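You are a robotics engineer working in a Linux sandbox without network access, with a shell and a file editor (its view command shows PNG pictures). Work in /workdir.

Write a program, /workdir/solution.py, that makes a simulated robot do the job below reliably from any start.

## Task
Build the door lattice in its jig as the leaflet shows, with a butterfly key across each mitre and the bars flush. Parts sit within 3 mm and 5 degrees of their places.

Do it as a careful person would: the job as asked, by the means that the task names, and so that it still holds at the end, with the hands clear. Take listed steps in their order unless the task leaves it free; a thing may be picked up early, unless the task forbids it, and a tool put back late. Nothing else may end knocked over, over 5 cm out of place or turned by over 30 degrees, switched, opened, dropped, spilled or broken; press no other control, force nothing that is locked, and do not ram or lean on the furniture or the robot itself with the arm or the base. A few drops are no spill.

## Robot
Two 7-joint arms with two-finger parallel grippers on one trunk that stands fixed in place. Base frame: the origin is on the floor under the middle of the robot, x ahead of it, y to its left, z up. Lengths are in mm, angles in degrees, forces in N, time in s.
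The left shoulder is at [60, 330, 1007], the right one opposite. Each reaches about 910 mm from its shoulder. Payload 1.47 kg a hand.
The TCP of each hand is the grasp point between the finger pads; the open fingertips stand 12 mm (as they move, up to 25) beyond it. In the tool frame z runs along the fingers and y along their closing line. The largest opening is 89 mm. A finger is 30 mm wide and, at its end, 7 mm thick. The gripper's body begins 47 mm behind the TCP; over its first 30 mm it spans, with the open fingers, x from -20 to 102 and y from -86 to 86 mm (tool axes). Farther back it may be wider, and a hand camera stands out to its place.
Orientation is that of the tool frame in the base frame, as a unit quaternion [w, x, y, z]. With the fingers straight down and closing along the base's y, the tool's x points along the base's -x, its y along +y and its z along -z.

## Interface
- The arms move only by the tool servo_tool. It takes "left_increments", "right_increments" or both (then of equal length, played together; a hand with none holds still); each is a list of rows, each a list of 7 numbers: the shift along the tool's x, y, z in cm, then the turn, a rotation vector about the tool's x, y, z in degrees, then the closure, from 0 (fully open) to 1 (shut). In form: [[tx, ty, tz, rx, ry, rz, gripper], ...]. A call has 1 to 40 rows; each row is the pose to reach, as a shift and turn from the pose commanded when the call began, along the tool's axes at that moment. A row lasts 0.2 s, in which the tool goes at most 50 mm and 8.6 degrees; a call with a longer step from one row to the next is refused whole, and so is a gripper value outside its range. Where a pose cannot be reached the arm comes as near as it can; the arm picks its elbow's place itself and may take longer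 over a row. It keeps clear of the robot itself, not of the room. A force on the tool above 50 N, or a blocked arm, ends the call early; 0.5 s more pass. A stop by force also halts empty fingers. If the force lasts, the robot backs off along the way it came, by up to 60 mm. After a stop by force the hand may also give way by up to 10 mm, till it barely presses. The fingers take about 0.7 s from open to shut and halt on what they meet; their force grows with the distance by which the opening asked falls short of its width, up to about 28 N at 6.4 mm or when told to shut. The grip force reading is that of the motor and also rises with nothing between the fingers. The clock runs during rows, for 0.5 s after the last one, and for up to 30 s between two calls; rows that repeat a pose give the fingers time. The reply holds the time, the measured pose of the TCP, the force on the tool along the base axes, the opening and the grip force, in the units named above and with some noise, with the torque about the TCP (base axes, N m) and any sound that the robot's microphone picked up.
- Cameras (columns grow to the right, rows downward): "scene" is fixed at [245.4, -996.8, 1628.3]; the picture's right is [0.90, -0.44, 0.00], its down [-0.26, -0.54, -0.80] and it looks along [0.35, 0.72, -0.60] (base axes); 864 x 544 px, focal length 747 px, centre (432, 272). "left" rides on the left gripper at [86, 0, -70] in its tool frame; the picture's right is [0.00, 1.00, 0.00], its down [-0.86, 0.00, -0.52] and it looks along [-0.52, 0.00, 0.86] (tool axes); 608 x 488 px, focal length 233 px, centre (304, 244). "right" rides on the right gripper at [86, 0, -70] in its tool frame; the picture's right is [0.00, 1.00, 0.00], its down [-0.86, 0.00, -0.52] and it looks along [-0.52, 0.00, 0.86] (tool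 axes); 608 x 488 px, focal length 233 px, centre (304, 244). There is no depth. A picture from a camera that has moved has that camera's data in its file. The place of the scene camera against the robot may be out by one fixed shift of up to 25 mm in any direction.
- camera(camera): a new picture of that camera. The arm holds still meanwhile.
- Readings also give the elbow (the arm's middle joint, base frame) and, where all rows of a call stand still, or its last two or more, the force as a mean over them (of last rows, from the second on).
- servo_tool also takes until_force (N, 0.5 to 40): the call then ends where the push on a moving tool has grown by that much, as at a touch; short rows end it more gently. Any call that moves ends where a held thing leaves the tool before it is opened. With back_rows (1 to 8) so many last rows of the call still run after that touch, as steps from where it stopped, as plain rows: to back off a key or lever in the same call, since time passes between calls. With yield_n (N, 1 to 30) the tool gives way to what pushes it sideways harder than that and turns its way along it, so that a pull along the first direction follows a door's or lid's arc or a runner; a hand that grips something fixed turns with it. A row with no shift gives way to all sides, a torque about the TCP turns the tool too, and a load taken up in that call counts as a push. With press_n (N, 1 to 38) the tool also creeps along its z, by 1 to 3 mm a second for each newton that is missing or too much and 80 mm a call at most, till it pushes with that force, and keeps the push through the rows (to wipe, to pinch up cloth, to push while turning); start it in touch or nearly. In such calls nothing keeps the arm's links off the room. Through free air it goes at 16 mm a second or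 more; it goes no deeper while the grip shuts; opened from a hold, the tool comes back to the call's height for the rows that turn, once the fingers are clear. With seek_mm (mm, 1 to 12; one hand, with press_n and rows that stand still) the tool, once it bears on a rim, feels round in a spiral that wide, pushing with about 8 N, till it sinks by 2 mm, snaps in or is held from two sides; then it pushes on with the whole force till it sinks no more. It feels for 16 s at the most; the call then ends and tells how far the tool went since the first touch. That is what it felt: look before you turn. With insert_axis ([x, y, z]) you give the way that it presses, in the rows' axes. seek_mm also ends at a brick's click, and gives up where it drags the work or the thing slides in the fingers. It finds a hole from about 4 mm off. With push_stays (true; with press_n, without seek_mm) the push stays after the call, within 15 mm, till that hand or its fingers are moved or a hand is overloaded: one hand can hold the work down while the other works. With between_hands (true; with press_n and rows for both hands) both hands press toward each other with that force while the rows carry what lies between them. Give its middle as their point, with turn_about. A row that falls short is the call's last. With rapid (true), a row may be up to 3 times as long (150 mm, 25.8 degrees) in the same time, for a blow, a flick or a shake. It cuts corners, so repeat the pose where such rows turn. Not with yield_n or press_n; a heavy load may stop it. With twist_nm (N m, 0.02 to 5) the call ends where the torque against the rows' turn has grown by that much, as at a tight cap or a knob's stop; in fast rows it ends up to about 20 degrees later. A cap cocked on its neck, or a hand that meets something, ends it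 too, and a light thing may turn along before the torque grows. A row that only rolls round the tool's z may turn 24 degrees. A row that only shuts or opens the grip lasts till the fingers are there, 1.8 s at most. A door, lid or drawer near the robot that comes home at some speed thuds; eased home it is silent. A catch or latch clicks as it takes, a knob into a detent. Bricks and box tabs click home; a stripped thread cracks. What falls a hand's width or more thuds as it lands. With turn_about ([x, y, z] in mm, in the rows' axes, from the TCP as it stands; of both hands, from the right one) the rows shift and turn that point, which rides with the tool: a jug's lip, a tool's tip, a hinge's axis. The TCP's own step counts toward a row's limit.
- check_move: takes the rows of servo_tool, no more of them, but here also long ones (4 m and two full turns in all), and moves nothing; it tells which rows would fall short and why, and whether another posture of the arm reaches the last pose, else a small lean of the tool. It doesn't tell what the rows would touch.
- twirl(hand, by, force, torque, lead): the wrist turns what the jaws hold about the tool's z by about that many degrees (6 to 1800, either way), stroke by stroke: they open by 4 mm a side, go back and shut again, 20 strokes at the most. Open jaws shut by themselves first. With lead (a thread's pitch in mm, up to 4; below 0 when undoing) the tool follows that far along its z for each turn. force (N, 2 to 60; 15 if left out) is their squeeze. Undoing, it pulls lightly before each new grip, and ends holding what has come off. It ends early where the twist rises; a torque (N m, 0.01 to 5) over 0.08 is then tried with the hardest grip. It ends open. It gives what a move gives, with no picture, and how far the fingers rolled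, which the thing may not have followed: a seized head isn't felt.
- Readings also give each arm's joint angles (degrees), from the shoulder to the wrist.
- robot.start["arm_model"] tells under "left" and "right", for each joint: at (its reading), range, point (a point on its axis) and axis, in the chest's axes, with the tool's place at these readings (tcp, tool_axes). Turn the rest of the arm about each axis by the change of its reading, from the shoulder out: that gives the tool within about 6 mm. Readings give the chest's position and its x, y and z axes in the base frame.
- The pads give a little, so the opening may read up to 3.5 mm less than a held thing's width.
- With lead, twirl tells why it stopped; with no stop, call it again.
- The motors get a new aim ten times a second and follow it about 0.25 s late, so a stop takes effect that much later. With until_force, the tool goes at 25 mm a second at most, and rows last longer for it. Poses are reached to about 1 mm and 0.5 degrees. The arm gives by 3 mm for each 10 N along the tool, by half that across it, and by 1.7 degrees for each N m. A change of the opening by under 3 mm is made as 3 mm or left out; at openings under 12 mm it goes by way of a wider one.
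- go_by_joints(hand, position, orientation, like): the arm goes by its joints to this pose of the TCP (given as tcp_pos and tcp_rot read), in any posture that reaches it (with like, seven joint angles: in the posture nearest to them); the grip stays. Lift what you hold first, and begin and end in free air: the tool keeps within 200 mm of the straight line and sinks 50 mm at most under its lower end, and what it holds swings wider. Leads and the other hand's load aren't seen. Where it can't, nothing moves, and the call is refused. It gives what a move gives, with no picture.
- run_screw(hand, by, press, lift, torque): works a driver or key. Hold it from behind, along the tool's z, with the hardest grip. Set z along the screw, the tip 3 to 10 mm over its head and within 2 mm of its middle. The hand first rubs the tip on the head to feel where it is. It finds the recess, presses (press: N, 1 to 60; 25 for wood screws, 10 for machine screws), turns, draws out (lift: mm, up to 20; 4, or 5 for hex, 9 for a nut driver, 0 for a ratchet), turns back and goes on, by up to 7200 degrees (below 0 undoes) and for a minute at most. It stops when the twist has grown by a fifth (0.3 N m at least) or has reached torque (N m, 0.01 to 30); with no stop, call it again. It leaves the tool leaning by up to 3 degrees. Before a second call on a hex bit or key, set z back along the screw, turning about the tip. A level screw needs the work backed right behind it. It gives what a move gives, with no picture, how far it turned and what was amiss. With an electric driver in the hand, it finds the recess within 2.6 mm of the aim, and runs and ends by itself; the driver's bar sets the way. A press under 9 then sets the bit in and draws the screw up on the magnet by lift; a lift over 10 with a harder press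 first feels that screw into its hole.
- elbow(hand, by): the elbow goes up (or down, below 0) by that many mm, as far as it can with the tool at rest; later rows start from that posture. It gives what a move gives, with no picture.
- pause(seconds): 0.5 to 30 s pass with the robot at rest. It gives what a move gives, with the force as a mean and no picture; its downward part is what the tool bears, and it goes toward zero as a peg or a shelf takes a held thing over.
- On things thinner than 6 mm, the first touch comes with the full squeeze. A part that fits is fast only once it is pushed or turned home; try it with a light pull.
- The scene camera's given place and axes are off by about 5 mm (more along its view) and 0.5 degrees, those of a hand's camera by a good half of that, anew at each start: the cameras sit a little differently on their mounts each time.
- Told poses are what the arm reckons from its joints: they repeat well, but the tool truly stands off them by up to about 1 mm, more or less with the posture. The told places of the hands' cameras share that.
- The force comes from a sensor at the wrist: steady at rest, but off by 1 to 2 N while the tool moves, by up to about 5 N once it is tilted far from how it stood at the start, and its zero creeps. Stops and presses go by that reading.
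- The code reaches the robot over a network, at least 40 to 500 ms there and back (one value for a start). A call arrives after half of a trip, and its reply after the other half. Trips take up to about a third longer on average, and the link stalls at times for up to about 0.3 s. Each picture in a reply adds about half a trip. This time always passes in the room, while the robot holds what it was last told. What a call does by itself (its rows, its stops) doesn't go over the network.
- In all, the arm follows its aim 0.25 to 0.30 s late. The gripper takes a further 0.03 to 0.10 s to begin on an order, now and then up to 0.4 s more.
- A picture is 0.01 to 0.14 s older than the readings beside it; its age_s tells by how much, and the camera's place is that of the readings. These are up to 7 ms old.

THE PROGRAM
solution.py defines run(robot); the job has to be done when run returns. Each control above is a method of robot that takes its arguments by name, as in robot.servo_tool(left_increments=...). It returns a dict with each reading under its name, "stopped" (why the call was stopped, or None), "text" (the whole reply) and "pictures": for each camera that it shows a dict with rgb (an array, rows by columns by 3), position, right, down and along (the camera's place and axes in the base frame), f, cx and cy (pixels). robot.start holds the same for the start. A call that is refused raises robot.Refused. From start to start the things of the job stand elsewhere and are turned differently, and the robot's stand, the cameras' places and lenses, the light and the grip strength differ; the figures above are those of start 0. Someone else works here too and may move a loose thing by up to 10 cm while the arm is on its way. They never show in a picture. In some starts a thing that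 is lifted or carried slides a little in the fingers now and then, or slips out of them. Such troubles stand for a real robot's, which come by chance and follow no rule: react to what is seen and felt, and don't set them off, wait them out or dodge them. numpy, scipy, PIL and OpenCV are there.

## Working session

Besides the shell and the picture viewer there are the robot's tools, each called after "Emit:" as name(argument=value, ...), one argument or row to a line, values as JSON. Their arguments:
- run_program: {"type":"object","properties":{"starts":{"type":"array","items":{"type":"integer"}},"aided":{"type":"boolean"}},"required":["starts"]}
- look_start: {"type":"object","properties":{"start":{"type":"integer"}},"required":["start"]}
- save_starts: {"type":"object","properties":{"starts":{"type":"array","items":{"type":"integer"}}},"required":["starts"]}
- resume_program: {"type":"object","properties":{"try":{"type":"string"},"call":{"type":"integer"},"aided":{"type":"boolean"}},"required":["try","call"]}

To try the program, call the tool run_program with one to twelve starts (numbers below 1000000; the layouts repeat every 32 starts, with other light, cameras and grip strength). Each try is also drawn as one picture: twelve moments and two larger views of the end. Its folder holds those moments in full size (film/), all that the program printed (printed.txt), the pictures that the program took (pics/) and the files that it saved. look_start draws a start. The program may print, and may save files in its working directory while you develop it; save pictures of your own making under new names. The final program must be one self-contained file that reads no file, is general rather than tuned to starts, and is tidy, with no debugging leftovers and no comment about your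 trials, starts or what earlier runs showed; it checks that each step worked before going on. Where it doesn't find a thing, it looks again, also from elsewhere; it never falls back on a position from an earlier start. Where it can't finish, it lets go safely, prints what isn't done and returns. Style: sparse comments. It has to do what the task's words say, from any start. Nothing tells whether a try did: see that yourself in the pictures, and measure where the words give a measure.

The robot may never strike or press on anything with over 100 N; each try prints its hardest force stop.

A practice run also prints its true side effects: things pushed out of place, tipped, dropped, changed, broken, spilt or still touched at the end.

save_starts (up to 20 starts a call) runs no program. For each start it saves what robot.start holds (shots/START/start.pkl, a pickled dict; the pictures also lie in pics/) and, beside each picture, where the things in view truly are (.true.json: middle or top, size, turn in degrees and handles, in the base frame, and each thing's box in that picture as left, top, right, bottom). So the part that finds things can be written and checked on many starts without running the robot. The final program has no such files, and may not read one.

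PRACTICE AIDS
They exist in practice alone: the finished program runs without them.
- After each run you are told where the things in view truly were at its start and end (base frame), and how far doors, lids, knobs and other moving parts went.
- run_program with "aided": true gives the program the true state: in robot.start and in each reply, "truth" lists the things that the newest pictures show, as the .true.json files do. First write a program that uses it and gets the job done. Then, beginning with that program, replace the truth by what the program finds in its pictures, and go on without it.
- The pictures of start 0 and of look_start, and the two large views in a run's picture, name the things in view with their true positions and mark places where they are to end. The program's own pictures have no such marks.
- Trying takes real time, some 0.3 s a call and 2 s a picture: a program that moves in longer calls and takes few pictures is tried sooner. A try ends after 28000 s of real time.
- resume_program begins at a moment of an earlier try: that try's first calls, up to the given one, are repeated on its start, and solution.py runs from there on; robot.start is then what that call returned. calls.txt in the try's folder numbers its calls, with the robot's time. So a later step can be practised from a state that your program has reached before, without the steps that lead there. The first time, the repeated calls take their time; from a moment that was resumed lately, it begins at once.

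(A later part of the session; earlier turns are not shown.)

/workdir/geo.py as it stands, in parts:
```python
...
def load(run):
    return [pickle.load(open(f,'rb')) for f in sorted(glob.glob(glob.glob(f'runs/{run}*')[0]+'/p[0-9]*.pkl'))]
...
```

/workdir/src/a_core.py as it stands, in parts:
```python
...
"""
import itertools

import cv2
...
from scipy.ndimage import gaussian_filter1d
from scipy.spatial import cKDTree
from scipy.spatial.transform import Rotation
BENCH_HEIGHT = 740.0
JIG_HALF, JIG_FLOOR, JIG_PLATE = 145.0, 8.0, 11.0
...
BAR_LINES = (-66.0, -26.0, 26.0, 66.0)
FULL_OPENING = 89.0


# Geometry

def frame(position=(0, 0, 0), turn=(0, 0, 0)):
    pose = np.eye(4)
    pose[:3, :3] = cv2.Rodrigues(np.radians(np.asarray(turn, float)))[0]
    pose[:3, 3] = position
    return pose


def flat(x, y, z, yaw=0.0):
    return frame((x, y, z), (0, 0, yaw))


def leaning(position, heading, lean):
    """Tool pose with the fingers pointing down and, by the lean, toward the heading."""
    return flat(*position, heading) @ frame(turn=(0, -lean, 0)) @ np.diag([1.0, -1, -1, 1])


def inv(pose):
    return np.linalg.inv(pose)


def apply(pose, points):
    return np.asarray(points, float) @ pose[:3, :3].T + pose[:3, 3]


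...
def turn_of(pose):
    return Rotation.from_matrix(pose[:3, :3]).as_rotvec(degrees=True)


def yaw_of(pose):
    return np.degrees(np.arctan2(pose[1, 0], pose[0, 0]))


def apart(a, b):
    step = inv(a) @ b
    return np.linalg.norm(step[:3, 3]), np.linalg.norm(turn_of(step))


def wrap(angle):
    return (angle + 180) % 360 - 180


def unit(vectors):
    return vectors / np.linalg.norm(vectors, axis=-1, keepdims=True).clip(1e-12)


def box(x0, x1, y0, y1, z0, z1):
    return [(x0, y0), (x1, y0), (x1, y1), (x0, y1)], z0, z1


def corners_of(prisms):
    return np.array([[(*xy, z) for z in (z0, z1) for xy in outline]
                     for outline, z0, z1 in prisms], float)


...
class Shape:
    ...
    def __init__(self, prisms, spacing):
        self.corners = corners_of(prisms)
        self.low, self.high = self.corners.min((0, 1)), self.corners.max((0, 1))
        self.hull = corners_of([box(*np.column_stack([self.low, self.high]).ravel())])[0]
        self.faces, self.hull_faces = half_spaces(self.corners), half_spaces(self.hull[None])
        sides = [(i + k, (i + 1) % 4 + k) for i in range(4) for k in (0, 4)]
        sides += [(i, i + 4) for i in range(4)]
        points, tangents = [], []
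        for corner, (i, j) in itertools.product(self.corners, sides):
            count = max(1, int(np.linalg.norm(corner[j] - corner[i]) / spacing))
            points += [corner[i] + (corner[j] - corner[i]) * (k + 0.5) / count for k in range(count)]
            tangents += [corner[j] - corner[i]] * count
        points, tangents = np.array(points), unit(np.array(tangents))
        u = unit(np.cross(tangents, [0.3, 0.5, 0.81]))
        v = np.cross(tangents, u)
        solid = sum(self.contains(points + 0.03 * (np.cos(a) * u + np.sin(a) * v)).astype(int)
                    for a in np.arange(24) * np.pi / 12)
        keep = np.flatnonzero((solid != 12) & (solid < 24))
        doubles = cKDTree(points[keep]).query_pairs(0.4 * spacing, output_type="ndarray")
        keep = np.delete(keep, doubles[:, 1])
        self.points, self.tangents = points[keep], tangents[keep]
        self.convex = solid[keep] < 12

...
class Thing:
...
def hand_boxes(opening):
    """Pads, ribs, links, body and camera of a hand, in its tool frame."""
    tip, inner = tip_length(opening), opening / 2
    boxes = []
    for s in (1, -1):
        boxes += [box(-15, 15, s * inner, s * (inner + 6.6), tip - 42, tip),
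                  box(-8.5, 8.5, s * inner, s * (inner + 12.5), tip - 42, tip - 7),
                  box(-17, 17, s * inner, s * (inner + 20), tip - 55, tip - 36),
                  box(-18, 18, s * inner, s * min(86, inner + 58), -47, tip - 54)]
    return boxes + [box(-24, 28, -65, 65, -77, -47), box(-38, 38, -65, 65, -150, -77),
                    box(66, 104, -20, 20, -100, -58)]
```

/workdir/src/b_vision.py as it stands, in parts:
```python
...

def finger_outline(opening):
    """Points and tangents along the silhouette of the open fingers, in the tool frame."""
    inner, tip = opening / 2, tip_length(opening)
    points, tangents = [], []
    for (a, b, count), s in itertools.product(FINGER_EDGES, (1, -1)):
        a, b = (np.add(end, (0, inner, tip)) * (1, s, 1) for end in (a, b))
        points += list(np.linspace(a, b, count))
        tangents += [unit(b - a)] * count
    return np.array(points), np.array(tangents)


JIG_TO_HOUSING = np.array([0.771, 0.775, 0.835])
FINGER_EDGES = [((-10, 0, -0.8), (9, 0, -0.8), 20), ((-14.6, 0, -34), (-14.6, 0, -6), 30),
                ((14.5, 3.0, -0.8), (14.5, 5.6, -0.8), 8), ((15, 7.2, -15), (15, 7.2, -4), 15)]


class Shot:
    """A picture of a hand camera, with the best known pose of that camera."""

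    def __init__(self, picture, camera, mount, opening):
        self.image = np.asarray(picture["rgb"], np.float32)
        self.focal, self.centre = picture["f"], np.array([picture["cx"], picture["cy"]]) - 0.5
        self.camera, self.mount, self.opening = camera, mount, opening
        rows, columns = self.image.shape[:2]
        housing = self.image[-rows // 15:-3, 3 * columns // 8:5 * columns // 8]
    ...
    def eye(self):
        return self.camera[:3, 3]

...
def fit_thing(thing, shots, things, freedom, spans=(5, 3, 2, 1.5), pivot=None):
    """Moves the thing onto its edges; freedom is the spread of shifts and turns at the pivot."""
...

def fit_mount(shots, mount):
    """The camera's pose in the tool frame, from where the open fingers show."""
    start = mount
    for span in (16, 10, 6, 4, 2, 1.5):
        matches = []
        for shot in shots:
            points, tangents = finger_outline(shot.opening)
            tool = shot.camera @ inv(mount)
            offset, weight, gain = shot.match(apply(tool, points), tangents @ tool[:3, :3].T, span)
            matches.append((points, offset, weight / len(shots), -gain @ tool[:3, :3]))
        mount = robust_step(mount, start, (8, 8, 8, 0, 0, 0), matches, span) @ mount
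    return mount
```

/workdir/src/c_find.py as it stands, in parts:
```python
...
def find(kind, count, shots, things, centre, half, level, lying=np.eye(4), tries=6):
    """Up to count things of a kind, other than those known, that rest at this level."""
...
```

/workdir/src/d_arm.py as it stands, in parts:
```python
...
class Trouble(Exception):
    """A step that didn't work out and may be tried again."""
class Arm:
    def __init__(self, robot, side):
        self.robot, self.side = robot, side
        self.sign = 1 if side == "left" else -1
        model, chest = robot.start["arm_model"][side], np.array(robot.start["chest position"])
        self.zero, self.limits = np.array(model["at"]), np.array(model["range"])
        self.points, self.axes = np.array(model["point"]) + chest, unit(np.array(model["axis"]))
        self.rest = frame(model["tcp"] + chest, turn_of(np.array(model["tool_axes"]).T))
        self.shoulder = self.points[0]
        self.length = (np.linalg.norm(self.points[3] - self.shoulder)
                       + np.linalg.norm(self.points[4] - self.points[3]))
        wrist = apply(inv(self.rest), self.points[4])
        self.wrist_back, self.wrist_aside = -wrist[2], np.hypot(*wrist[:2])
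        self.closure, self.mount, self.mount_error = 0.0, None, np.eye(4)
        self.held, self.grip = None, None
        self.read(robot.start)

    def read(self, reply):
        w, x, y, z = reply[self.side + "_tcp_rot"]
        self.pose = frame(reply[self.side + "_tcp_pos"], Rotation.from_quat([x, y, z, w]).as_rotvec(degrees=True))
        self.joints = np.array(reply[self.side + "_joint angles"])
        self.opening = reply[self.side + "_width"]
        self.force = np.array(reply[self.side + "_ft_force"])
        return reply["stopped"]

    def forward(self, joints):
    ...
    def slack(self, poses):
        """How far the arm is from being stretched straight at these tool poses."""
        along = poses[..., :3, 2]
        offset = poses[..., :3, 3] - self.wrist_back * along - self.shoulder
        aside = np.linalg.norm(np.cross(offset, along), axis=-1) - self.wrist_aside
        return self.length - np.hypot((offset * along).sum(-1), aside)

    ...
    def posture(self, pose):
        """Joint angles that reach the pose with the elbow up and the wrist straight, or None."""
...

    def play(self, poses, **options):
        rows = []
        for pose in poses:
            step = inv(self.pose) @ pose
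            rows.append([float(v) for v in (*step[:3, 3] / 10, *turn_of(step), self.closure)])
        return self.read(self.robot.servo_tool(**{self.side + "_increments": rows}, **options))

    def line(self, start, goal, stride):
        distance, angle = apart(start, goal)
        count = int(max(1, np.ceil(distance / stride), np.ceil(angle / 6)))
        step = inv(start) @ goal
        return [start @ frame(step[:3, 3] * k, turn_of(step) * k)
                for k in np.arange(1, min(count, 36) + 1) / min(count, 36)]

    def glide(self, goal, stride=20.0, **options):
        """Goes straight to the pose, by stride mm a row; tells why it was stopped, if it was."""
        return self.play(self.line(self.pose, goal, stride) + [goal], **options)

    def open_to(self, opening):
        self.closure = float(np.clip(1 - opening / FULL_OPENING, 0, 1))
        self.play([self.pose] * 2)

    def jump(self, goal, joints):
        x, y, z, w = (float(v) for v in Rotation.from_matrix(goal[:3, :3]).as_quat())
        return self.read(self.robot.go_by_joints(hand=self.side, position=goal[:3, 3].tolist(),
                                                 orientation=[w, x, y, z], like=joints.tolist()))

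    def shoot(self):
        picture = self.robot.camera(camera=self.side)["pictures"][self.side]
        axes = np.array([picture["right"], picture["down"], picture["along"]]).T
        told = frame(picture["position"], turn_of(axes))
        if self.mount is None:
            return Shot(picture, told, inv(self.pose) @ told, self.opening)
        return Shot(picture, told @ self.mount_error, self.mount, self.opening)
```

```bash
cd /workdir && for r in 002_start1 004_start0 007_start15 008_start4; do echo == $r; wc -l runs/$r/printed.txt; tail -32 runs/$r/solution.py | cut -c1-200; head -c 3500 runs/$r/printed.txt; done
```

```text
== 002_start1
== 004_start0
2 runs/004_start0/printed.txt
import json
def run(robot):
    s=robot.start
    print(list(s.keys()))
    print(json.dumps(s.get('truth'),indent=0,default=str))
['stopped', 'text', 'clock', 'left_tcp_pos', 'left_tcp_rot', 'left_ft_force', 'left_torque', 'left_width', 'left_grasp_force', 'left_joint angles', 'left_elbow', 'right_tcp_pos', 'right_tcp_rot', 'right_ft_force', 'right_torque', 'right_width', 'right_grasp_force', 'right_joint angles', 'right_elbow', 'chest position', 'chest axes', 'truth', 'pictures', 'arm_model']
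[]
== 007_start15
127 runs/007_start15/printed.txt
    p1,R1=b.pose(h); qq=o[h+'_joint angles']
    print('goj',h,p,'err',np.round(p1-p,1),np.degrees(lg(R1@R.T)).round(2),'want',q.round(0),'got',qq,'fkerr',(k.fk(qq)[0]-p1).round(1),o['stopped'],o['clock'],'rt %.1f'%(time.time()-t))
def look(b,h,tgt,yaw,lean,dist=170,j=False):
    R=ori(yaw,lean); al=R@np.array([-.516,0,.856]); al=R@np.array([-.40,0,.916])
    p=np.array(tgt,float)-al*dist-R@np.array([86,0,-70])
    if j: goj(b,h,p,R)
    else: b.move(h,p,R,hold=2)
    b.pic(h)
def run(robot):
    b=B(robot)
    goj(b,'right',[450,-520,1000],ori(-20,10))
    goj(b,'left',[500,250,1000],ori(0,20))
    for i,(t,yaw,lean) in enumerate([((570,-20),0,25),((570,100),-60,25),((570,170),-120,25),((570,170),50,25),((500,170),0,10),((640,170),0,35),((480,170),-90,30),((560,250),-90,20),((470,-150),-40,3
        look(b,'left',(*t,760),yaw,lean,180 if i else 260,j=i%2==0)
    goj(b,'left',[480,400,950],ori(0,0))
    b.move('left',[480,400,800],ori(0,0),g=1,hold=4)
    for k in range(3):
        o=robot.pause(seconds=0.5); b.last.update(o); print(o['left_tcp_pos'],o['left_tcp_rot'])
    for d in (.01,.01,.01,.02,.02,-.02,-.02,.05,-.05):
        o=robot.servo_tool(left_increments=[[d,d,0,0,0,0,1]]); b.last.update(o); print(d,o['left_tcp_pos'],o['left_tcp_rot'])
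    for lean,roll,g in ((0,0,1),(10,0,1),(20,0,1),(30,0,1),(45,0,1),(55,0,1),(-10,0,1),(0,15,1),(0,30,1),(0,0,.8),(0,0,.6),(0,0,.4),(0,0,.2),(0,0,0)):
        b.move('left',[480,400,785],ori(0,lean,roll),g=g,hold=4)
        o=b.move('left',[480,400,740],None,until_force=3,step=1.2)
        print('TOUCH',lean,roll,g,o['left_tcp_pos'],o['left_width'],o['left_ft_force'])
        b.move('left',[480,400,785],None)
    goj(b,'left',[450,520,1000],ori(20,10))
    for i,(t,yaw,lean) in enumerate([((570,-20),20,25),((570,-150),60,25),((570,-300),120,25),((570,-330),-50,25),((500,-300),0,10),((640,-330),0,35),((450,-250),90,30),((560,-400),-90,20),((450,-200)
        look(b,'right',(*t,760),yaw,lean,170 if i else 260,j=i%2==0)
    goj(b,'right',[480,-130,1000],ori(90,30))
    b.move('left',[480,200,950],ori(-90,30),g=.8)
    b.move('left',[480,-60,950],ori(-90,60)); b.pic('right')
    b.move('left',[480,-60,950],ori(-90,60)@rz(90)); b.pic('right')
goj right [ 450. -520. 1000.] err [-0.5  0.1 -0.5] [ 0.03 -0.03 -0.23] want [-27. -15.   0. 130.   1.  55.  -7.] got [-26.2, -15.5, -0.3, 130.4, 1.2, 55.1, -6.7] fkerr [-0.3 -0.4  0.2] None 3.4 rt 1.9
goj left [ 500.  250. 1000.] err [-0.5  0.  -0.3] [ 0.02 -0.04 -0.11] want [ 12. -19.  -0. 137.  -6.  42.  16.] got [10.1, -19.1, 1.5, 137.5, -5.2, 41.9, 14.8] fkerr [0.3 0.5 0.2] None 7.3 rt 2.0
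goj left [515.24605327 -20.         920.01184618] err [0.8 1.3 0.3] [-0.16  0.18  0.2 ] want [ 44.  12.  -3. 117. -28.  35.  62.] got [43.4, 11.7, -2.3, 117.1, -27.8, 35.3, 62.1] fkerr [ 0.6  0.6 -0.2] None 9.8 rt 1.4
pic 0 left None rt 0.5
move left [543.6 145.7 840.1] err [-0.  -0.4  0.5] [ 0.04 -0.24 -0.06] None F [-0.3, -0.2, -0.1] w 88.8 q [-3.2, 12.2, 22.0, 132.1, 35.2, 21.1, -73.8] clk 13.3 rt 1.8 []
pic 1 left None rt 0.5
goj left [596.39316485 215.71430249 840.07382717] err [-0.6 -0.2 -0.5] [-0.05  0.18  0.09] want [   2.   31.    2.   96.   23.   66. -128.] got [0.0, 31.5, 4.3, 96.1, 22.1, 65.8, -127.6] fkerr [ 0.1  0.4 -0.6] None 16.1 rt 1.3
pic 2 left None rt 0.5
move left [536.1 129.6 840.1] err [ 0.1 -0.8  0. ] [-0.09 -0.11 -0.26] None F [-0.1, 0.3, 0.0] w 88.8 q [90.8, 35.0, -63.7, 121.8, 10.0, 37.8, 75.0] clk 21.8 rt 2.6 []
pic 3 left None rt 0.7
goj left [469.73695236 170.         851.00748512] err [-0.1  0.   0.4] [-0.01 -0.33  0.11] want [ 23.  -0.  -1. 142.  -8.  30.  29.] got [30.1, -0.6, -7.7, 141.8, -8.0, 29.5, 29.1] fkerr [-0.2 -0.6 -0.3] None 24.1 rt 1.1
pic 4 left None rt 0.5
move left [574.1 170.  829.7] err [-0.1 -0.6 -1.1] [-0.18  0.45 -0.18] None F [-0.3, 0.8, 0.2] w 88.8 q [48.7, 19.3, -38.1, 132.1, -67.9, -3.4, 84.3] clk 26.1 rt 0.9 []
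pic 5 left None rt 0.5
goj left [480.         229.56435565 835.16849031] err [-0.5 -1.   0.1] [ 0.   -0.11  0.2 ] want [  -2.    6.    3.  136.   44.   46. -121.] got [2.5, 6.2, -0.4, 136.1, 44.3, 45.7, -121.6] fkerr [ 0.4 -0.2  0. ] None 31.2 rt 2.5
pic 6 left None rt 0.6
move left [560.  295.6 844.4] err [ 0.6  0.3 -0.5] [ 0.04  0.02 -0.33] None F [0.0, -0.1, 0.2] w 88.8 q [-2.0, 16.6, -1.3, 118.3, 27.2, 49.7, -112.2] clk 33.0 rt 0.8 []
pic 7 left None rt 0.4
goj left [ 424.37105634 -111.71277021  835.16849031] err [ 0.  -0.4 -0.2] [-0.05  0.05  0.03] want [ 55.  19.  -8. 129. -33.   3.  41.] got [55.6, 19.0, -8.0, 128.7, -32.1, 3.3, 40.3] fkerr [-0.3 -0.1  0.1] None 36.9 rt 2.0
pic 8 left None rt 0.6
move left [ 492.6 -125.5  823.7] err [-0.4 -0.4  0.2] [ 0.21 -0.07 -0.15] None F [-0.4, 0.3, -0.5] w 88.8 q [84.9, 35.7, -41.8, 118.4, -35.8, -0.9, 71.9] clk 38.6 rt 0.9 []
pic 9 left None rt 0.5
goj left [ 417.46461395 -168.08453568  829.69107585] err [-0.3 -0.6 -0.3] [0.05 0.04 0.15] want [ 44.  26.  15. 119.  53.   2. -67.] got [45.0, 26.2, 13.9, 118.9, 53.6, 2.5, -67.2] fkerr [0.4 0.  0.3] None 42.4 rt 1.8
pic 10 left None rt 0.6
move left [ 388.  -109.2  840.1] err [-0.2  0.5  0.4] [-0.28 -0.19 -0.19] None F [0.0, 0.4, -0.2] w 88.8 q [124.8, 50.1, -71.2, 117.2, 36.6, 39.5, 47.5] clk 45.7 rt 1.5 []
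pic 11 left None rt 0.5
goj left [480. 400. 950.] err [-1.   0.3 -0.1] [ 0.   -0.11 -0.11] want [ -9.  -7.  -0. 128.  -0.  59.  -9.] got [-6.7, -7.4, -2.8, 128.0, -0.4, 59.3, -9.3] fkerr [ 0.1  0.5 -0.1] None 49.3 rt 1.7
move left [480 400 800] err [ 0.1 -0.8 -0.2] [ 0.11  0.   -0.11] None F [0.1, 0.1, -0.1] w 0.0 q [-6.5, 8.6, -2.8, 137.8, 0.6, 33.6, -9.9] clk 51.5 rt 1.3 []
[480.2, 399.2, 799.9] [-0.001, 1.0, -0.001, 0.0]
[480.2, 399.2, 799.9] [-0.001, 1.0, -0.001, 0.0]
[480.2, 399.2, == 008_start4
87 runs/008_start4/printed.txt
def ori(yaw,lean,roll=0):
    return rz(yaw)@rx(roll)@ry(-lean)@np.diag([1.,-1,-1])
def goj(b,h,p,R):
    k=Kin(b.r.start['arm_model'][h],np.array([0,0,1007.])); p=np.array(p,float)
    q,e=k.ik(p,R); x=Rot.from_matrix(R).as_quat(); t=time.time()
    try:
        o=b.r.go_by_joints(hand=h,position=list(map(float,p)),orientation=[float(x[3]),*map(float,x[:3])],like=list(map(float,q))); b.last.update(o)
    except b.r.Refused as ex:
        print('refused',ex,q.round(0),e); return
    p1,R1=b.pose(h); qq=o[h+'_joint angles']
    print('goj',h,p,'err',np.round(p1-p,1),np.degrees(lg(R1@R.T)).round(2),'want',q.round(0),'got',qq,'fkerr',(k.fk(qq)[0]-p1).round(1),o['stopped'],o['clock'],'rt %.1f'%(time.time()-t))
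def run(robot):
    b=B(robot)
    rng=np.random.default_rng(0)
    goj(b,'right',[450,-520,1000],ori(-20,10))
    for P,R in (([560,100,900],ori(-45,30)),([735,-150,1000],ori(-45,30))):
        goj(b,'left',P,R)
        c,Rc=b.pose('left'); Rc=R.copy()
        def mv(ds,tag,w=(0,0,0),**kw):
            nonlocal c,Rc
            rows=[list(map(float,[*(Rc.T@np.array(d)/10),*(Rc.T@np.array(w)*(i+1)/len(ds)),0])) for i,d in enumerate(ds)]
            o=robot.servo_tool(left_increments=rows,**kw); b.last.update(o); c=c+ds[-1]; Rc=rv(np.radians(w))@Rc
            p,R1=b.pose('left'); print(tag,np.round(ds[-1],1),(p-c).round(2),np.degrees(lg(R1@Rc.T)).round(2),o['left_joint angles'][2],o['clock'])
        for k in range(6): mv([np.array([*rng.normal(0,.4,2),3*(-1)**k])],'3mm')
        for k in range(6): mv([np.array([*rng.normal(0,.4,2),1.4*(-1)**k])],'1.4mm')
        for k in range(4):
            d=np.array([*rng.normal(0,.4,2),0]); mv([d+[0,0,3],d],'bob')
        for k in range(8): mv([np.array([.2,0,0])],'creep')
        for k in range(6): mv([np.array([0,0,0])],'turn',(0,0,.15))
        for k in range(4): mv([np.array([0,0,(-1)**k*3*i]) for i in range(1,8)],'21mm')
        for k in range(4): mv([np.array([0,0,(-1)**k*3*i]) for i in range(1,8)],'21mm uf',until_force=5)
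        for k in range(4): mv([np.array([0,0,-(-1)**k*20*i]) for i in range(1,3)],'40mm')
goj right [ 450. -520. 1000.] err [ 0.2 -0.5 -0.3] [-0.08  0.11 -0.01] want [-27. -15.   0. 130.   1.  55.  -7.] got [-25.4, -15.2, -1.0, 130.1, 0.9, 55.2, -6.8] fkerr [ 0.1 -0.1 -0.2] None 3.6 rt 1.9
goj left [560. 100. 900.] err [0.2 0.5 0. ] [-0.13  0.09  0.17] want [ 22.   7.   3. 131.  35.  17. -52.] got [20.9, 7.0, 3.8, 130.6, 35.4, 16.9, -52.1] fkerr [ 0.2 -0.7  0.7] None 6.1 rt 1.4
3mm [ 0.1 -0.1  3. ] [-0.65 -0.05  0.5 ] [-0.04 -0.07  0.1 ] 3.6 7.0
3mm [ 0.3  0.  -3. ] [ 0.29 -0.49  0.  ] [-0.16 -0.05  0.03] 3.7 7.8
3mm [-0.2  0.1  3. ] [-0.59 -0.53 -0.2 ] [-0.16 -0.05  0.03] 3.6 8.6
3mm [ 0.5  0.4 -3. ] [ 0.39 -0.01  0.  ] [-0.16 -0.05  0.03] 3.8 9.4
3mm [-0.3 -0.5  3. ] [ 0.17 -0.71  0.6 ] [-0.03 -0.11 -0.04] 3.6 10.3
3mm [-0.2  0.  -3. ] [-0.58 -0.42 -0.1 ] [-0.1   0.08  0.06] 3.8 11.1
1.4mm [-0.9 -0.1  1.4] [-0.45  0.06  0.  ] [-0.16 -0.05  0.03] 3.8 12.0
1.4mm [-0.5 -0.3 -1.4] [-0.35 -1.04  0.2 ] [-0.16 -0.05  0.03] 3.9 12.8
1.4mm [-0.2 -0.1  1.4] [-0.24 -0.92  0.1 ] [-0.16 -0.05  0.03] 3.8 13.6
1.4mm [ 0.2  0.4 -1.4] [-0.3  -0.33  0.4 ] [-0.16 -0.05  0.03] 3.9 14.4
1.4mm [-0.1  0.5  1.4] [-0.25 -0.78  0.1 ] [-0.16 -0.05  0.03] 3.8 15.3
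1.4mm [-0.3  0.1 -1.4] [ 0.12 -1.02  0.2 ] [-0.16 -0.05  0.03] 3.9 16.1
bob [0.4 0.  0. ] [-0.05 -0.06  0.5 ] [-0.16 -0.05  0.03] 3.9 17.1
bob [-0.3 -0.4  0. ] [-0.25 -0.59 -0.1 ] [-0.13 -0.06 -0.07] 3.9 18.2
bob [-0.2  0.1  0. ] [-0.16 -0.58  0.2 ] [-0.16 -0.05  0.03] 3.9 19.2
bob [-0.4 -0.1  0. ] [-0.46 -0.39 -0.3 ] [-0.16 -0.05  0.03] 4.0 20.2
creep [0.2 0.  0. ] [-0.46 -0.49  0.1 ] [-0.16 -0.05  0.03] 4.0 21.1
creep [0.2 0.  0. ] [-0.66 -0.49  0.  ] [-0.16 -0.05  0.03] 4.0 21.9
creep [0.2 0.  0. ] [-0.86 -0.49  0.  ] [-0.16 -0.05  0.03] 4.0 22.7
creep [0.2 0.  0. ] [-0.16 -0.79 -0.2 ] [-0.1   0.08  0.06] 4.0 23.6
creep [0.2 0.  0. ] [-0.26 -0.69 -0.1 ] [-0.16 -0.05  0.03] 4.0 24.4
creep [0.2 0.  0. ] [-0.46 -0.69 -0.1 ] [-0.16 -0.05  0.03] 4.0 25.2
creep [0.2 0.  0. ] [-0.66 -0.69 -0.1 ] [-0.16 -0.05  0.03] 4.0 26.1
creep [0.2 0.  0. ] [-0.96 -0.69 -0.1 ] [-0.16 -0.05  0.03] 4.0 26.9
turn [0 0 0] [-0.96 -0.69 -0.1 ] [-0.16 -0.05 -0.12] 4.0 27.7
turn [0 0 0] [-0.96 -0.69 -0.1 ] [-0.16 -0.05 -0.27] 4.0 28.6
turn [0 0 0] [-0.86 -0.69 -0.1 ] [-0.14  0.    0.1 ] 3.9 29.4
turn [0 0 0] [-0.96 -0.79 -0.1 ] [-0.14  0.   -0.05] 3.9 30.2
turn [0 0 0] [-0.96 -0.69 -0.1 ] [-0.14  0.   -0.2 ] 3.9 31.1
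turn [0 0 0] [-0.96 -0.79 -0.1 ] [-0.17 -0.04  0.19] 3.8 31.9
21mm [ 0  0 21] [-0.46 -0.69  0.  ] [-0.17 -0.04  0.19] 2.8 33.9
21mm [  0   0 -21] [-0.56 -0.79 -0.1 ] [-0.17 -0.04  0.19] 3.9 36.0
21mm [ 0  0 21] [-0.06  0.01 -0.1 ] [-0.17 -0.04  0.19] 3.0 38.0
21mm [  0   0 -21] [-0.56 -0.59 -0.5 ] [-0.17 -0.04  0.19] 4.1 40.0
21mm uf [ 0  0 21] [-0.66 -0.69 -0.3 ] [-0.17 -0.04  0.19] 3.2 42.0
21mm uf [  0   0 -21] [-0.46 -0.59 -0.2 ] [-0.17 -0.04  0.19] 4.3 44.1
21mm uf [ 0  0 21] [-0.46 -1.09 -0.1 ] [-0.17 -0.04  0.19] 3.4 46.1
21mm uf [  0   0 -21] [-0.56 -0.39 -0.6 ] [-0.17 -0.04  0.19] 4.4 48.1
40mm [  0   0 -40] [-0.86 -1.09  0.1 ] [-0.17 -0.04  0.19] 8.1 49.2
40mm [ 0  0 40] [-0.86 -0.39 -0.3 ] [-0.07 -0.08  0.21] 4.5 50.4
40mm [  0   0 -40] [-0.36 -0.39 -0.5 ] [-0.17 -0.04  0.19] 8.3 51.4
40mm [ 0  0 40] [-0.66 -0.19 -0.5 ] [-0.07 -0.08  0.21] 4.6 52.4
refused it found no way there; nothing moved [ 34.  62.   2.  49.   4.  61. -12.] 0.7847852647101585
3mm [-0.1  0.2  3. ] [ 0.36 -0.42  0.3 ] [-0.17 -0.04  1.09] 4.5 53.3
3mm [ 0.1  0.1 -3. ] [-0.12 -0.36 -0.3 ] [-0.15 -0.08  0.94] 4.7 54.2
3mm [-0wc: runs/002_start1/printed.txt: No such file or directory
tail: cannot open 'runs/002_start1/solution.py' for reading: No such file or directory
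head: cannot open 'runs/002_start1/printed.txt' for reading: No such file or directory
```

```bash
cd /workdir && python - <<'EOF'
import pickle,numpy as np
s=pickle.load(open('shots/0/start.pkl','rb'))
m=s['arm_model']['left']
for k,v in m.items(): print(k,v)
print(s['text'][:1500])
print({k:(v if k!='rgb' else 0) for k,v in s['pictures']['left'].items()})
EOF
grep -n TOUCH runs/007_start15/printed.txt; sed -n 1,12p runs/007_start15/calls.txt
```

```text
at [39.6, -15.64, -14.39, 118.96, -3.95, 76.25, -153.36]
range [[-175.0, 175.0], [-116.0, 118.0], [-175.0, 175.0], [-3.0, 181.0], [-175.0, 175.0], [-95.0, 178.0], [-175.0, 175.0]]
point [[60.0, 330.0, 0.0], [60.0, 330.0, 0.0], [-0.8, 380.3, 282.2], [45.2, 359.2, 295.9], [361.3, 206.4, 289.5], [361.3, 206.4, 289.5], [429.2, 172.3, 192.5]]
axis [[0.0, 0.0, -1.0], [0.6374, 0.7705, 0.0], [0.2077, -0.1718, -0.963], [0.4331, 0.8989, -0.067], [-0.868, 0.4359, 0.2378], [0.4488, 0.8936, 0.0], [0.0001, 0.0, 1.0]]
slides [False, False, False, False, False, False, False]
tcp [429.2, 172.3, 42.7]
tool_axes [[-1.0, 0.0005, 0.0001], [0.0005, 1.0, 0.0], [-0.0001, 0.0, -1.0]]
clock: 0.0
left_tcp_pos: [429.4, 172.1, 1049.6]
left_tcp_rot: [0.0, 0.0, 1.0, 0.0]
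left_ft_force: [0.0, 0.0, 0.0]
left_torque: [0.0, 0.0, 0.0]
left_width: 88.8
left_grasp_force: 0.0
left_joint angles: [39.6, -15.6, -14.4, 119.0, -4.0, 76.2, -153.4]
left_elbow: [44.9, 359.0, 1303.0]
right_tcp_pos: [404.8, -225.8, 1049.9]
right_tcp_rot: [0.001, 0.001, 1.0, 0.0]
right_ft_force: [0.0, 0.0, 0.0]
right_torque: [0.0, 0.0, 0.0]
right_width: 88.8
right_grasp_force: 0.0
right_joint angles: [77.3, -37.0, -45.2, 124.7, -25.5, 83.8, -138.5]
right_elbow: [64.1, -480.9, 1263.1]
chest position: [-0.0, 0.2, 1006.9]
chest axes: [[1.0, -0.0002, 0.0], [0.0002, 1.0, 0.0], [0.0, 0.0, 1.0]]
{'position': array([ 343.2,  173.6, 1119.5]), 'right': array([4.e-04, 1.e+00, 8.e-04]), 'down': array([ 8.568e-01, -8.000e-04,  5.158e-01]), 'along': array([ 5.158e-01,  6.000e-04, -8.568e-01]), 'f': 232.6, 'cx': 304.0, 'cy': 244.0, 'age_s': 0.04, 'rgb': 0}
43:TOUCH 0 0 1 [480.5, 400.5, 764.7] 0.0 [-0.2, 0.0, 0.0]
47:TOUCH 10 0 1 [480.9, 399.7, 766.8] 0.0 [0.1, -0.2, 0.4]
51:TOUCH 20 0 1 [480.9, 400.6, 768.2] 0.0 [-0.1, 0.3, -0.2]
55:TOUCH 30 0 1 [480.4, 400.0, 768.8] 0.0 [-0.3, 0.6, -0.2]
59:TOUCH 45 0 1 [480.8, 400.7, 768.1] 0.0 [-0.2, 0.6, 0.2]
63:TOUCH 55 0 1 [480.3, 399.3, 766.5] 0.0 [-0.6, 1.3, 0.2]
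67:TOUCH -10 0 1 [480.5, 400.0, 766.8] 0.0 [0.2, 0.1, 0.3]
71:TOUCH 0 15 1 [480.2, 400.1, 764.9] 0.0 [-0.2, 0.1, 0.0]
75:TOUCH 0 30 1 [479.8, 399.8, 763.6] 0.0 [-0.2, 0.2, 0.6]
79:TOUCH 0 0 0.8 [480.4, 399.3, 765.8] 18.0 [-0.1, 0.1, 0.1]
83:TOUCH 0 0 0.6 [480.2, 399.0, 764.8] 36.0 [0.0, 0.1, 0.3]
87:TOUCH 0 0 0.4 [480.3, 399.9, 762.7] 52.8 [0.3, 0.1, 0.5]
91:TOUCH 0 0 0.2 [480.5, 399.8, 758.7] 70.8 [-0.3, -0.2, 0.7]
95:TOUCH 0 0 0 [480.5, 400.0, 752.6] 88.8 [0.0, -0.3, 0.5]
1 3.4 s go_by_joints
2 7.3 s go_by_joints
3 9.8 s go_by_joints
4 9.9 s camera
5 13.3 s servo_tool
6 13.4 s camera
7 16.1 s go_by_joints
8 16.2 s camera
9 21.8 s servo_tool
10 21.9 s camera
11 24.1 s go_by_joints
12 24.2 s camera
```

```bash
cd /workdir && python - <<'EOF'
s=open('src/b_vision.py').read()
a=s.index('def finger_outline'); b=s.index('class Shot')
s=s[:a]+"JIG_TO_HOUSING = np.array([0.771, 0.775, 0.835])\n\n\n"+s[b:]
a=s.index('def fit_mount')
s=s[:a]+'''def fit_mount(shots, jig):
    """The error of a camera's told pose, from several views of the jig, which is located too."""
    views = []
    for shot in shots:
        seen = Thing("jig", jig.pose)
        if fit_thing(seen, [shot], [], (8, 8, 8, 0.7, 0.7, 0.7), (10, 7, 4, 3, 2, 1.5)) > 0.6:
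            views.append((shot.camera, inv(shot.camera) @ seen.pose))
    if len(views) < 4:
        return None

    def misfit(values):
        error, place = frame(values[:3], values[3:6]), jig.pose @ flat(*values[6:])
        gaps = [inv(place) @ camera @ error @ seen for camera, seen in views]
        return np.concatenate([values[:3] / 3, values[3:6] / 0.4]
                              + [np.r_[gap[:3, 3] / 0.3, turn_of(gap) / 0.07] for gap in gaps])

    fit = least_squares(misfit, np.zeros(10), loss="soft_l1", f_scale=2)
    values = fit.x
    print('mount', len(views), values.round(2), 'rms', np.sqrt((fit.fun[6:].reshape(-1, 6) ** 2).mean(0)).round(2))  # DBG
    jig.pose = jig.pose @ flat(*values[6:])
    return frame(values[:3], values[3:6])
'''
open('src/b_vision.py','w').write(s)
s=open('src/a_core.py').read()
s=s.replace("from scipy.spatial import","from scipy.optimize import least_squares\nfrom scipy.spatial import")
s=s.replace("import itertools\n","import functools\nimport itertools\n")
s=s.replace("box(66, 104, -20, 20, -100, -58)]","box(66, 104, -20, 20, -100, -58), box(-50, 50, -50, 50, -330, -150)]")
open('src/a_core.py','w').write(s)

s=open('src/d_arm.py').read()
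a=s.index('    def play(')
s=s[:a]+'''    def play(self, poses, **options):
        """Follows the poses, one a row; tells why it was stopped, if it was."""
        rows = []
        for pose in poses:
            step = inv(self.aim) @ pose
            rows.append([float(v) for v in (*step[:3, 3] / 10, *turn_of(step), self.closure)])
        stopped = self.read(self.robot.servo_tool(**{self.side + "_increments": rows}, **options))
        distance, angle = apart(self.pose, poses[-1])
        self.aim = self.pose if stopped or distance > 2 or angle > 1 or "press_n" in options else poses[-1]
        return stopped

    def glide(self, *goals, stride=20.0, **options):
        """Goes straight from pose to pose, by stride mm a row."""
        poses = [self.aim]
        for goal in goals:
            distance, angle = apart(poses[-1], goal)
            count = int(np.clip(max(distance / stride, angle / 6) + 1, 1, 38 // len(goals)))
            poses += [between(poses[-1], goal, k / count) for k in range(1, count + 1)]
        return self.play(poses[1:] + poses[-1:], **options)

    def open_to(self, opening):
        self.closure = float(np.clip(1 - opening / FULL_OPENING, 0, 1))
        self.play([self.aim] * 2)

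    def jump(self, goal, joints):
        x, y, z, w = (float(v) for v in Rotation.from_matrix(goal[:3, :3]).as_quat())
        stopped = self.read(self.robot.go_by_joints(hand=self.side, position=goal[:3, 3].tolist(),
                                                    orientation=[w, x, y, z], like=joints.tolist()))
        self.aim = self.pose if stopped else goal
        return stopped

    def shoot(self):
        picture = self.robot.camera(camera=self.side)["pictures"][self.side]
        axes = np.array([picture["right"], picture["down"], picture["along"]]).T
        told = frame(picture["position"], turn_of(axes))
        mount = inv(self.pose) @ told
        self.told_mounts.append(np.r_[mount[:3, 3], turn_of(mount)])
        mount = frame(*np.median(self.told_mounts, axis=0).reshape(2, 3))
        return Shot(picture, told @ self.mount_error, mount @ self.mount_error, self.opening)
'''
s=s.replace("""        self.closure, self.mount, self.mount_error = 0.0, None, np.eye(4)
        self.held, self.grip = None, None
        self.read(robot.start)
""","""        self.closure, self.told_mounts, self.mount_error = 0.0, [], np.eye(4)
        self.held, self.grip = None, None
        self.read(robot.start)
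        self.aim = self.pose
""")
open('src/d_arm.py','w').write(s)
s=open('src/a_core.py').read()
s=s.replace('''def wrap(angle)''','''def between(a, b, share):
    step = inv(a) @ b
    return a @ frame(step[:3, 3] * share, turn_of(step) * share)


def wrap(angle)''')
open('src/a_core.py','w').write(s)
EOF
cat > src/e_plan.py <<'EOF'


# Planning

@functools.lru_cache(maxsize=None)
def hand_points(opening):
    """Points along the edges of the hand's boxes, close together near the fingertips."""
    points = []
    for corners, (i, j) in itertools.product(corners_of(hand_boxes(opening)), BOX_EDGES):
        spacing = 2.2 if min(corners[i, 2], corners[j, 2]) > 0 else 4 if corners[j, 2] > 0 else 12
        points += list(np.linspace(corners[i], corners[j], int(np.linalg.norm(corners[j] - corners[i]) / spacing) + 2))
    return np.array(points)


def leaflet_gap(jig, points):
    """Distance of the points from the leaflet, which leans back from the jig's far edge."""
    x, y, z = np.moveaxis(apply(inv(jig.pose), points), -1, 0)
    return np.maximum.reduce([0.5 * z - 0.866 * (x - JIG_HALF - 6), np.abs(y) - 330, z - 275]).min(-1)


def viewpoint(arm, jig, point, distance, twist=0.0, lean=25.0):
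    """A tool pose in reach from which the camera sees the point above the fingers."""
    toward = unit((point - arm.shoulder) * (1, 1, 0))
    heading = np.degrees(np.arctan2(toward[1], toward[0])) + twist
    pose = leaning(point, heading, lean) @ frame(-(CAMERA_PLACE + distance * GAZE))
    while arm.slack(pose) < 30 or leaflet_gap(jig, apply(pose, hand_points(FULL_OPENING))) < 25:
        pose = frame(-10 * toward) @ pose
    return pose
EOF
python - <<'EOF'
s=open('/workdir/src/a_core.py').read()
s=s.replace("""        sides = [(i + k, (i + 1) % 4 + k) for i in range(4) for k in (0, 4)]
        sides += [(i, i + 4) for i in range(4)]
""","").replace("itertools.product(self.corners, sides)","itertools.product(self.corners, BOX_EDGES)")
s=s.replace("FULL_OPENING = 89.0\n","""FULL_OPENING = 89.0
CAMERA_PLACE, GAZE = np.array([86.0, 0, -70]), np.array([-0.28, 0, 0.96])
BOX_EDGES = [(i + k, (i + 1) % 4 + k) for i in range(4) for k in (0, 4)] + [(i, i + 4) for i in range(4)]
""")
open('/workdir/src/a_core.py','w').write(s)
EOF
cat > src/f_job.py <<'EOF'


# The job

class Job:
    def __init__(self, robot):
        self.robot = robot
        self.arms = [Arm(robot, side) for side in ("left", "right")]
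        self.jig, self.things = None, []

    def spot(self, x, y, z=0.0):
        return apply(self.jig.pose, (x, y, z))

    def swing(self, arm, goal, splits=3):
        """Goes through free air by the joints, in pieces that keep near the straight line."""
        joints = arm.posture(goal)
        if joints is None:
            raise Trouble("a pose is out of reach")
        middle = arm.forward((arm.joints + joints) / 2)[0]
        straight = (arm.pose[:3, 3] + goal[:3, 3]) / 2
        bulge = middle[:3, 3] - straight
        middle[:3, 3] = straight
        if splits and (bulge[2] < -8 or np.linalg.norm(bulge) > 25) and arm.posture(middle) is not None:
            self.swing(arm, middle, splits - 1)
            self.swing(arm, goal, splits - 1)
            return
        try:
            stopped = arm.jump(goal, joints)
        except self.robot.Refused as e:
            print('refused', e, goal[:3, 3], joints)  # DBG
            stopped = arm.glide(middle, goal, stride=40)
        if stopped:
            raise Trouble(stopped)

    def park(self, arm):
        goal = leaning((400, 520 * arm.sign, BENCH_HEIGHT + 260), 0, 10)
        if apart(arm.pose, goal)[0] > 20:
            self.swing(arm, goal)

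    def find_jig(self):
        for x, y, height in ((440, 200, 300), (400, 170, 340), (470, 260, 320)):
            shots = []
            for arm in self.arms:
                self.swing(arm, leaning((x, y * arm.sign, BENCH_HEIGHT + height), 0, 36), 0)
                shots.append(arm.shoot())
            for shot in shots:
                for jig in find("jig", 1, [shot], [], (650, 0), (350, 500), BENCH_HEIGHT):
                    self.jig = Thing("jig", flat(*jig.pose[:3, 3], (yaw_of(jig.pose) + 45) % 90 - 45), True)
                    self.things.append(self.jig)
                    return
        raise Trouble("the jig wasn't found")

    def calibrate(self, arm):
        shots = []
        for distance in (260, 300, 230):
            for twist, lean in ((0, 22), (50, 35), (115, 5), (0, 52), (-50, 35), (-115, 5), (0, -8)):
                pose = viewpoint(arm, self.jig, self.spot(-20, 0), distance, twist, lean)
                if arm.posture(pose) is not None:
                    self.swing(arm, pose)
                    arm.read(self.robot.pause(seconds=0.5))
                    shots.append(arm.shoot())
            error = fit_mount(shots, self.jig)
            if error is not None:
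                arm.mount_error = error
                return
        raise Trouble("the jig can't be seen well enough")

    def tour(self, arm, distance=230):
        shots = []
        for x, y in ((-150, 90), (-150, 270), (-150, 450), (70, 450), (70, 270), (50, 90)):
            self.swing(arm, viewpoint(arm, self.jig, self.spot(x, y * arm.sign), distance, lean=18 if x < 0 else 25))
            shots.append(arm.shoot())
        return shots
EOF
cat > src/z_run.py <<'EOF'


import pickle
np.set_printoptions(precision=2,suppress=True,linewidth=170)
def pack(s): return dict(rgb=s.image.astype(np.uint8),f=s.focal,cx=s.centre[0]+.5,cy=s.centre[1]+.5),s.camera,s.mount,s.opening
def run(robot):
    job=Job(robot); job.find_jig(); print(job.jig.pose[:3,3]); S=[]
    for arm,other in (job.arms,job.arms[::-1]):
        job.park(other); job.calibrate(arm); print('JIG',job.jig.pose[:3,3],round(yaw_of(job.jig.pose),2))
        S+=job.tour(arm)
    pickle.dump((job.jig.pose,[pack(s) for s in S]),open('tour.pkl','wb'))
EOF
cat > mk.sh <<'EOF'
cat src/*.py > solution.py; python -m pyflakes solution.py 2>/dev/null || python -m py_compile solution.py
EOF
sh mk.sh
```

```text
(no output)
```

Emit:
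run_program(
  starts=[0,1,2,3,4,5,6,7,8,9,10,15],
)

```text
start 0: the program ran to its end; ended at 107 s after 90 calls; force stops 0; side effects: none; picture: runs/012_start0/film.png
truly, at the start (base frame, mm): 
truly, at the end (base frame, mm): 
[717.64  78.68 738.32]
mount 7 [-1.17 -2.02 -1.7   0.05 -0.06  0.1   2.55  0.72  1.75 -0.13] rms [0.47 0.37 0.37 0.49 0.64 0.17]
JIG [720.19  79.41 740.07] 0.03
mount 7 [-0.04  0.63  2.13 -0.43 -0.   -0.19  1.1   0.45  0.93  0.01] rms [0.55 0.75 0.44 1.12 0.93 0.21]
JIG [721.29  79.86 741.  ] 0.04

start 1: the program ran to its end; ended at 111 s after 91 calls; force stops 0; side effects: none; picture: runs/012_start1/film.png
truly, at the start (base frame, mm): 
truly, at the end (base frame, mm): 
[670.64  27.65 737.92]
mount 7 [-0.65  2.67 -2.39  0.17 -0.09 -0.1  -0.87  1.03  2.58  0.01] rms [0.3  0.54 0.92 0.33 0.66 0.34]
JIG [669.77  28.68 740.5 ] -0.02
mount 7 [-0.5  -0.05 -1.9  -0.03 -0.07 -0.06  0.72  1.02 -1.07  0.06] rms [0.24 0.4  0.45 0.66 0.55 0.27]
JIG [670.49  29.7  739.43] 0.03

start 2: the program ran to its end; ended at 122 s after 92 calls; force stops 0; side effects: none; picture: runs/012_start2/film.png
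truly, at the start (base frame, mm): 
truly, at the end (base frame, mm): 
[619.42 132.53 744.13]
mount 7 [ 1.34  0.41  6.14  0.08  0.27 -0.13  0.89 -2.86 -4.48  0.14] rms [0.11 0.14 0.52 0.42 0.46 0.33]
JIG [620.29 129.67 739.65] -0.1
mount 7 [-0.21  0.06  2.45 -0.36 -0.02 -0.28  0.41 -0.29  0.44  0.02] rms [0.2  0.23 0.58 0.74 0.48 0.19]
JIG [620.7  129.39 740.09] -0.08

start 3: the program ran to its end; ended at 117 s after 91 calls; force stops 0; side effects: none; picture: runs/012_start3/film.png
truly, at the start (base frame, mm): 
truly, at the end (base frame, mm): 
[670.26  29.95 735.95]
mount 7 [ 0.57  0.89 -4.89 -0.05 -0.15 -0.21 -0.59  0.22  4.29  0.19] rms [0.69 1.12 1.22 1.78 1.38 0.58]
JIG [669.67  30.17 740.24] -0.09
mount 7 [-2.2   2.06 -6.99  0.27  0.19 -0.08  0.8  -0.66 -0.58  0.09] rms [0.43 0.6  0.3  1.18 0.74 0.19]
JIG [670.46  29.51 739.66] 0.0

start 4: the program ran to its end; ended at 109 s after 92 calls; force stops 0; side effects: none; picture: runs/012_start4/film.png
truly, at the start (base frame, mm): 
truly, at the end (base frame, mm): 
[718.65  29.41 736.07]
mount 7 [-2.3  -2.31 -3.48  0.08  0.17  0.08  2.21  0.65  3.4   0.02] rms [0.27 0.44 0.62 0.41 0.32 0.2 ]
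JIG [720.86  30.05 739.47] -0.04
mount 7 [ 1.73  0.16 -2.97 -0.06  0.15 -0.05 -0.31 -0.89  0.25 -0.07] rms [0.32 0.47 0.3  0.84 0.5  0.28]
JIG [720.54  29.17 739.73] -0.12

start 5: the program ran to its end; ended at 109 s after 91 calls; force stops 0; side effects: none; picture: runs/012_start5/film.png
truly, at the start (base frame, mm): 
truly, at the end (base frame, mm): 
[622.65 -19.38 740.22]
mount 7 [ 2.4   1.32 -2.06 -0.11 -0.12 -0.11 -1.91 -1.19  0.24  0.16] rms [0.51 0.7  0.43 0.8  1.01 0.22]
JIG [620.74 -20.56 740.46] 0.02
mount 7 [ 0.55 -1.39 -2.19  0.1  -0.15 -0.37  0.    0.18 -0.56 -0.04] rms [0.35 0.35 0.6  0.37 0.43 0.23]
JIG [620.75 -20.38 739.9 ] -0.02

start 6: the program ran to its end; ended at 104 s after 90 calls; force stops 0; side effects: none; picture: runs/012_start6/film.png
truly, at the start (base frame, mm): 
truly, at the end (base frame, mm): 
[721.1  -73.63 740.42]
mount 7 [-4.77  0.97  1.42  0.11  0.1   0.14 -0.38  3.83  0.27 -0.24] rms [0.55 0.37 0.46 0.48 0.6  0.25]
JIG [720.71 -69.8  740.69] -0.02
mount 7 [-1.62 -0.87  0.89  0.15 -0.04 -0.12 -0.32  1.   -1.36  0.27] rms [0.57 0.47 0.68 0.9  0.76 0.39]
JIG [720.39 -68.81 739.33] 0.25

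start 7: the program ran to its end; ended at 112 s after 90 calls; force stops 0; side effects: none; picture: runs/012_start7/film.png
truly, at the start (base frame, mm): 
truly, at the end (base frame, mm): 
[668.89 -23.25 741.99]
mount 6 [-0.38 -1.04  0.98  0.04 -0.24  0.08  1.88  2.8  -1.87 -0.21] rms [0.34 0.63 0.52 1.42 0.5  0.5 ]
JIG [670.76 -20.44 740.12] -0.13
mount 7 [ 2.25  3.52  5.66  0.06  0.21 -0.15 -0.21 -0.11  0.13  0.03] rms [0.37 0.25 0.38 0.56 0.84 0.31]
JIG [670.55 -20.55 740.25] -0.1

start 8: the program ran to its end; ended at 123 s after 91 calls; force stops 0; side effects: none; picture: runs/012_start8/film.png
truly, at the start (base frame, mm): 
truly, at the end (base frame, mm): 
[670.78  34.54 742.02]
mount 7 [ 1.86 -0.54  4.69  0.1   0.36 -0.26  0.89 -3.9  -2.55  0.3 ] rms [0.7  0.84 0.66 1.49 1.41 0.38]
JIG [671.66  30.64 739.48] 0.25
mount 6 [ 0.9   4.59 -5.23 -0.06  0.02  0.13 -0.55 -1.69  0.18 -0.18] rms [0.56 0.64 0.77 0.47 1.26 0.3 ]
JIG [671.12  28.94 739.66] 0.06

start 9: the program ran to its end; ended at 131 s after 92 calls; force stops 0; side effects: none; picture: runs/012_start9/film.png
truly, at the start (base frame, mm): 
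truly, at the end (base frame, mm): 
[621.8   82.6  742.22]
mount 7 [ 1.45  1.36  3.04  0.01  0.2  -0.04 -0.97 -2.75 -2.22  0.03] rms [0.35 0.43 0.51 0.44 0.43 0.18]
JIG [620.82  79.85 740.01] -0.08
mount 6 [-4.1   1.32 -3.19  0.2   0.02  0.    0.25 -0.26 -0.53  0.04] rms [0.29 0.29 0.68 0.29 0.79 0.23]
JIG [621.07  79.59 739.47] -0.04

start 10: the program ran to its end; ended at 108 s after 90 calls; force stops 0; side effects: none; picture: runs/012_start10/film.png
truly, at the start (base frame, mm): 
truly, at the end (base frame, mm): 
[670.32  77.12 743.16]
mount 7 [-1.54 -0.62  3.38  0.02 -0.19  0.05  0.66  2.77 -3.44 -0.04] rms [0.22 0.26 0.39 0.77 1.02 0.18]
JIG [670.97  79.89 739.72] 0.02
mount 7 [-0.7  -0.1   0.68 -0.29  0.06  0.03 -0.24  0.12  0.16  0.1 ] rms [0.57 0.48 0.31 0.67 0.99 0.25]
JIG [670.73  80.02 739.88] 0.12

start 15: the program ran to its end; ended at 108 s after 91 calls; force stops 0; side effects: none; picture: runs/012_start15/film.png
truly, at the start (base frame, mm): 
truly, at the end (base frame, mm): 
[569.7  -21.97 739.31]
mount 7 [-2.54  0.69 -0.73  0.09  0.05 -0.02  0.54  1.42  1.32 -0.03] rms [0.55 0.39 0.78 0.38 0.38 0.37]
JIG [570.24 -20.55 740.63] -0.09
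mount 7 [-0.34  0.54  1.44 -0.24 -0.11  0.19  0.19 -0.13 -0.57 -0.02] rms [0.42 0.36 0.69 0.97 0.79 0.33]
JIG [570.43 -20.68 740.06] -0.11
```

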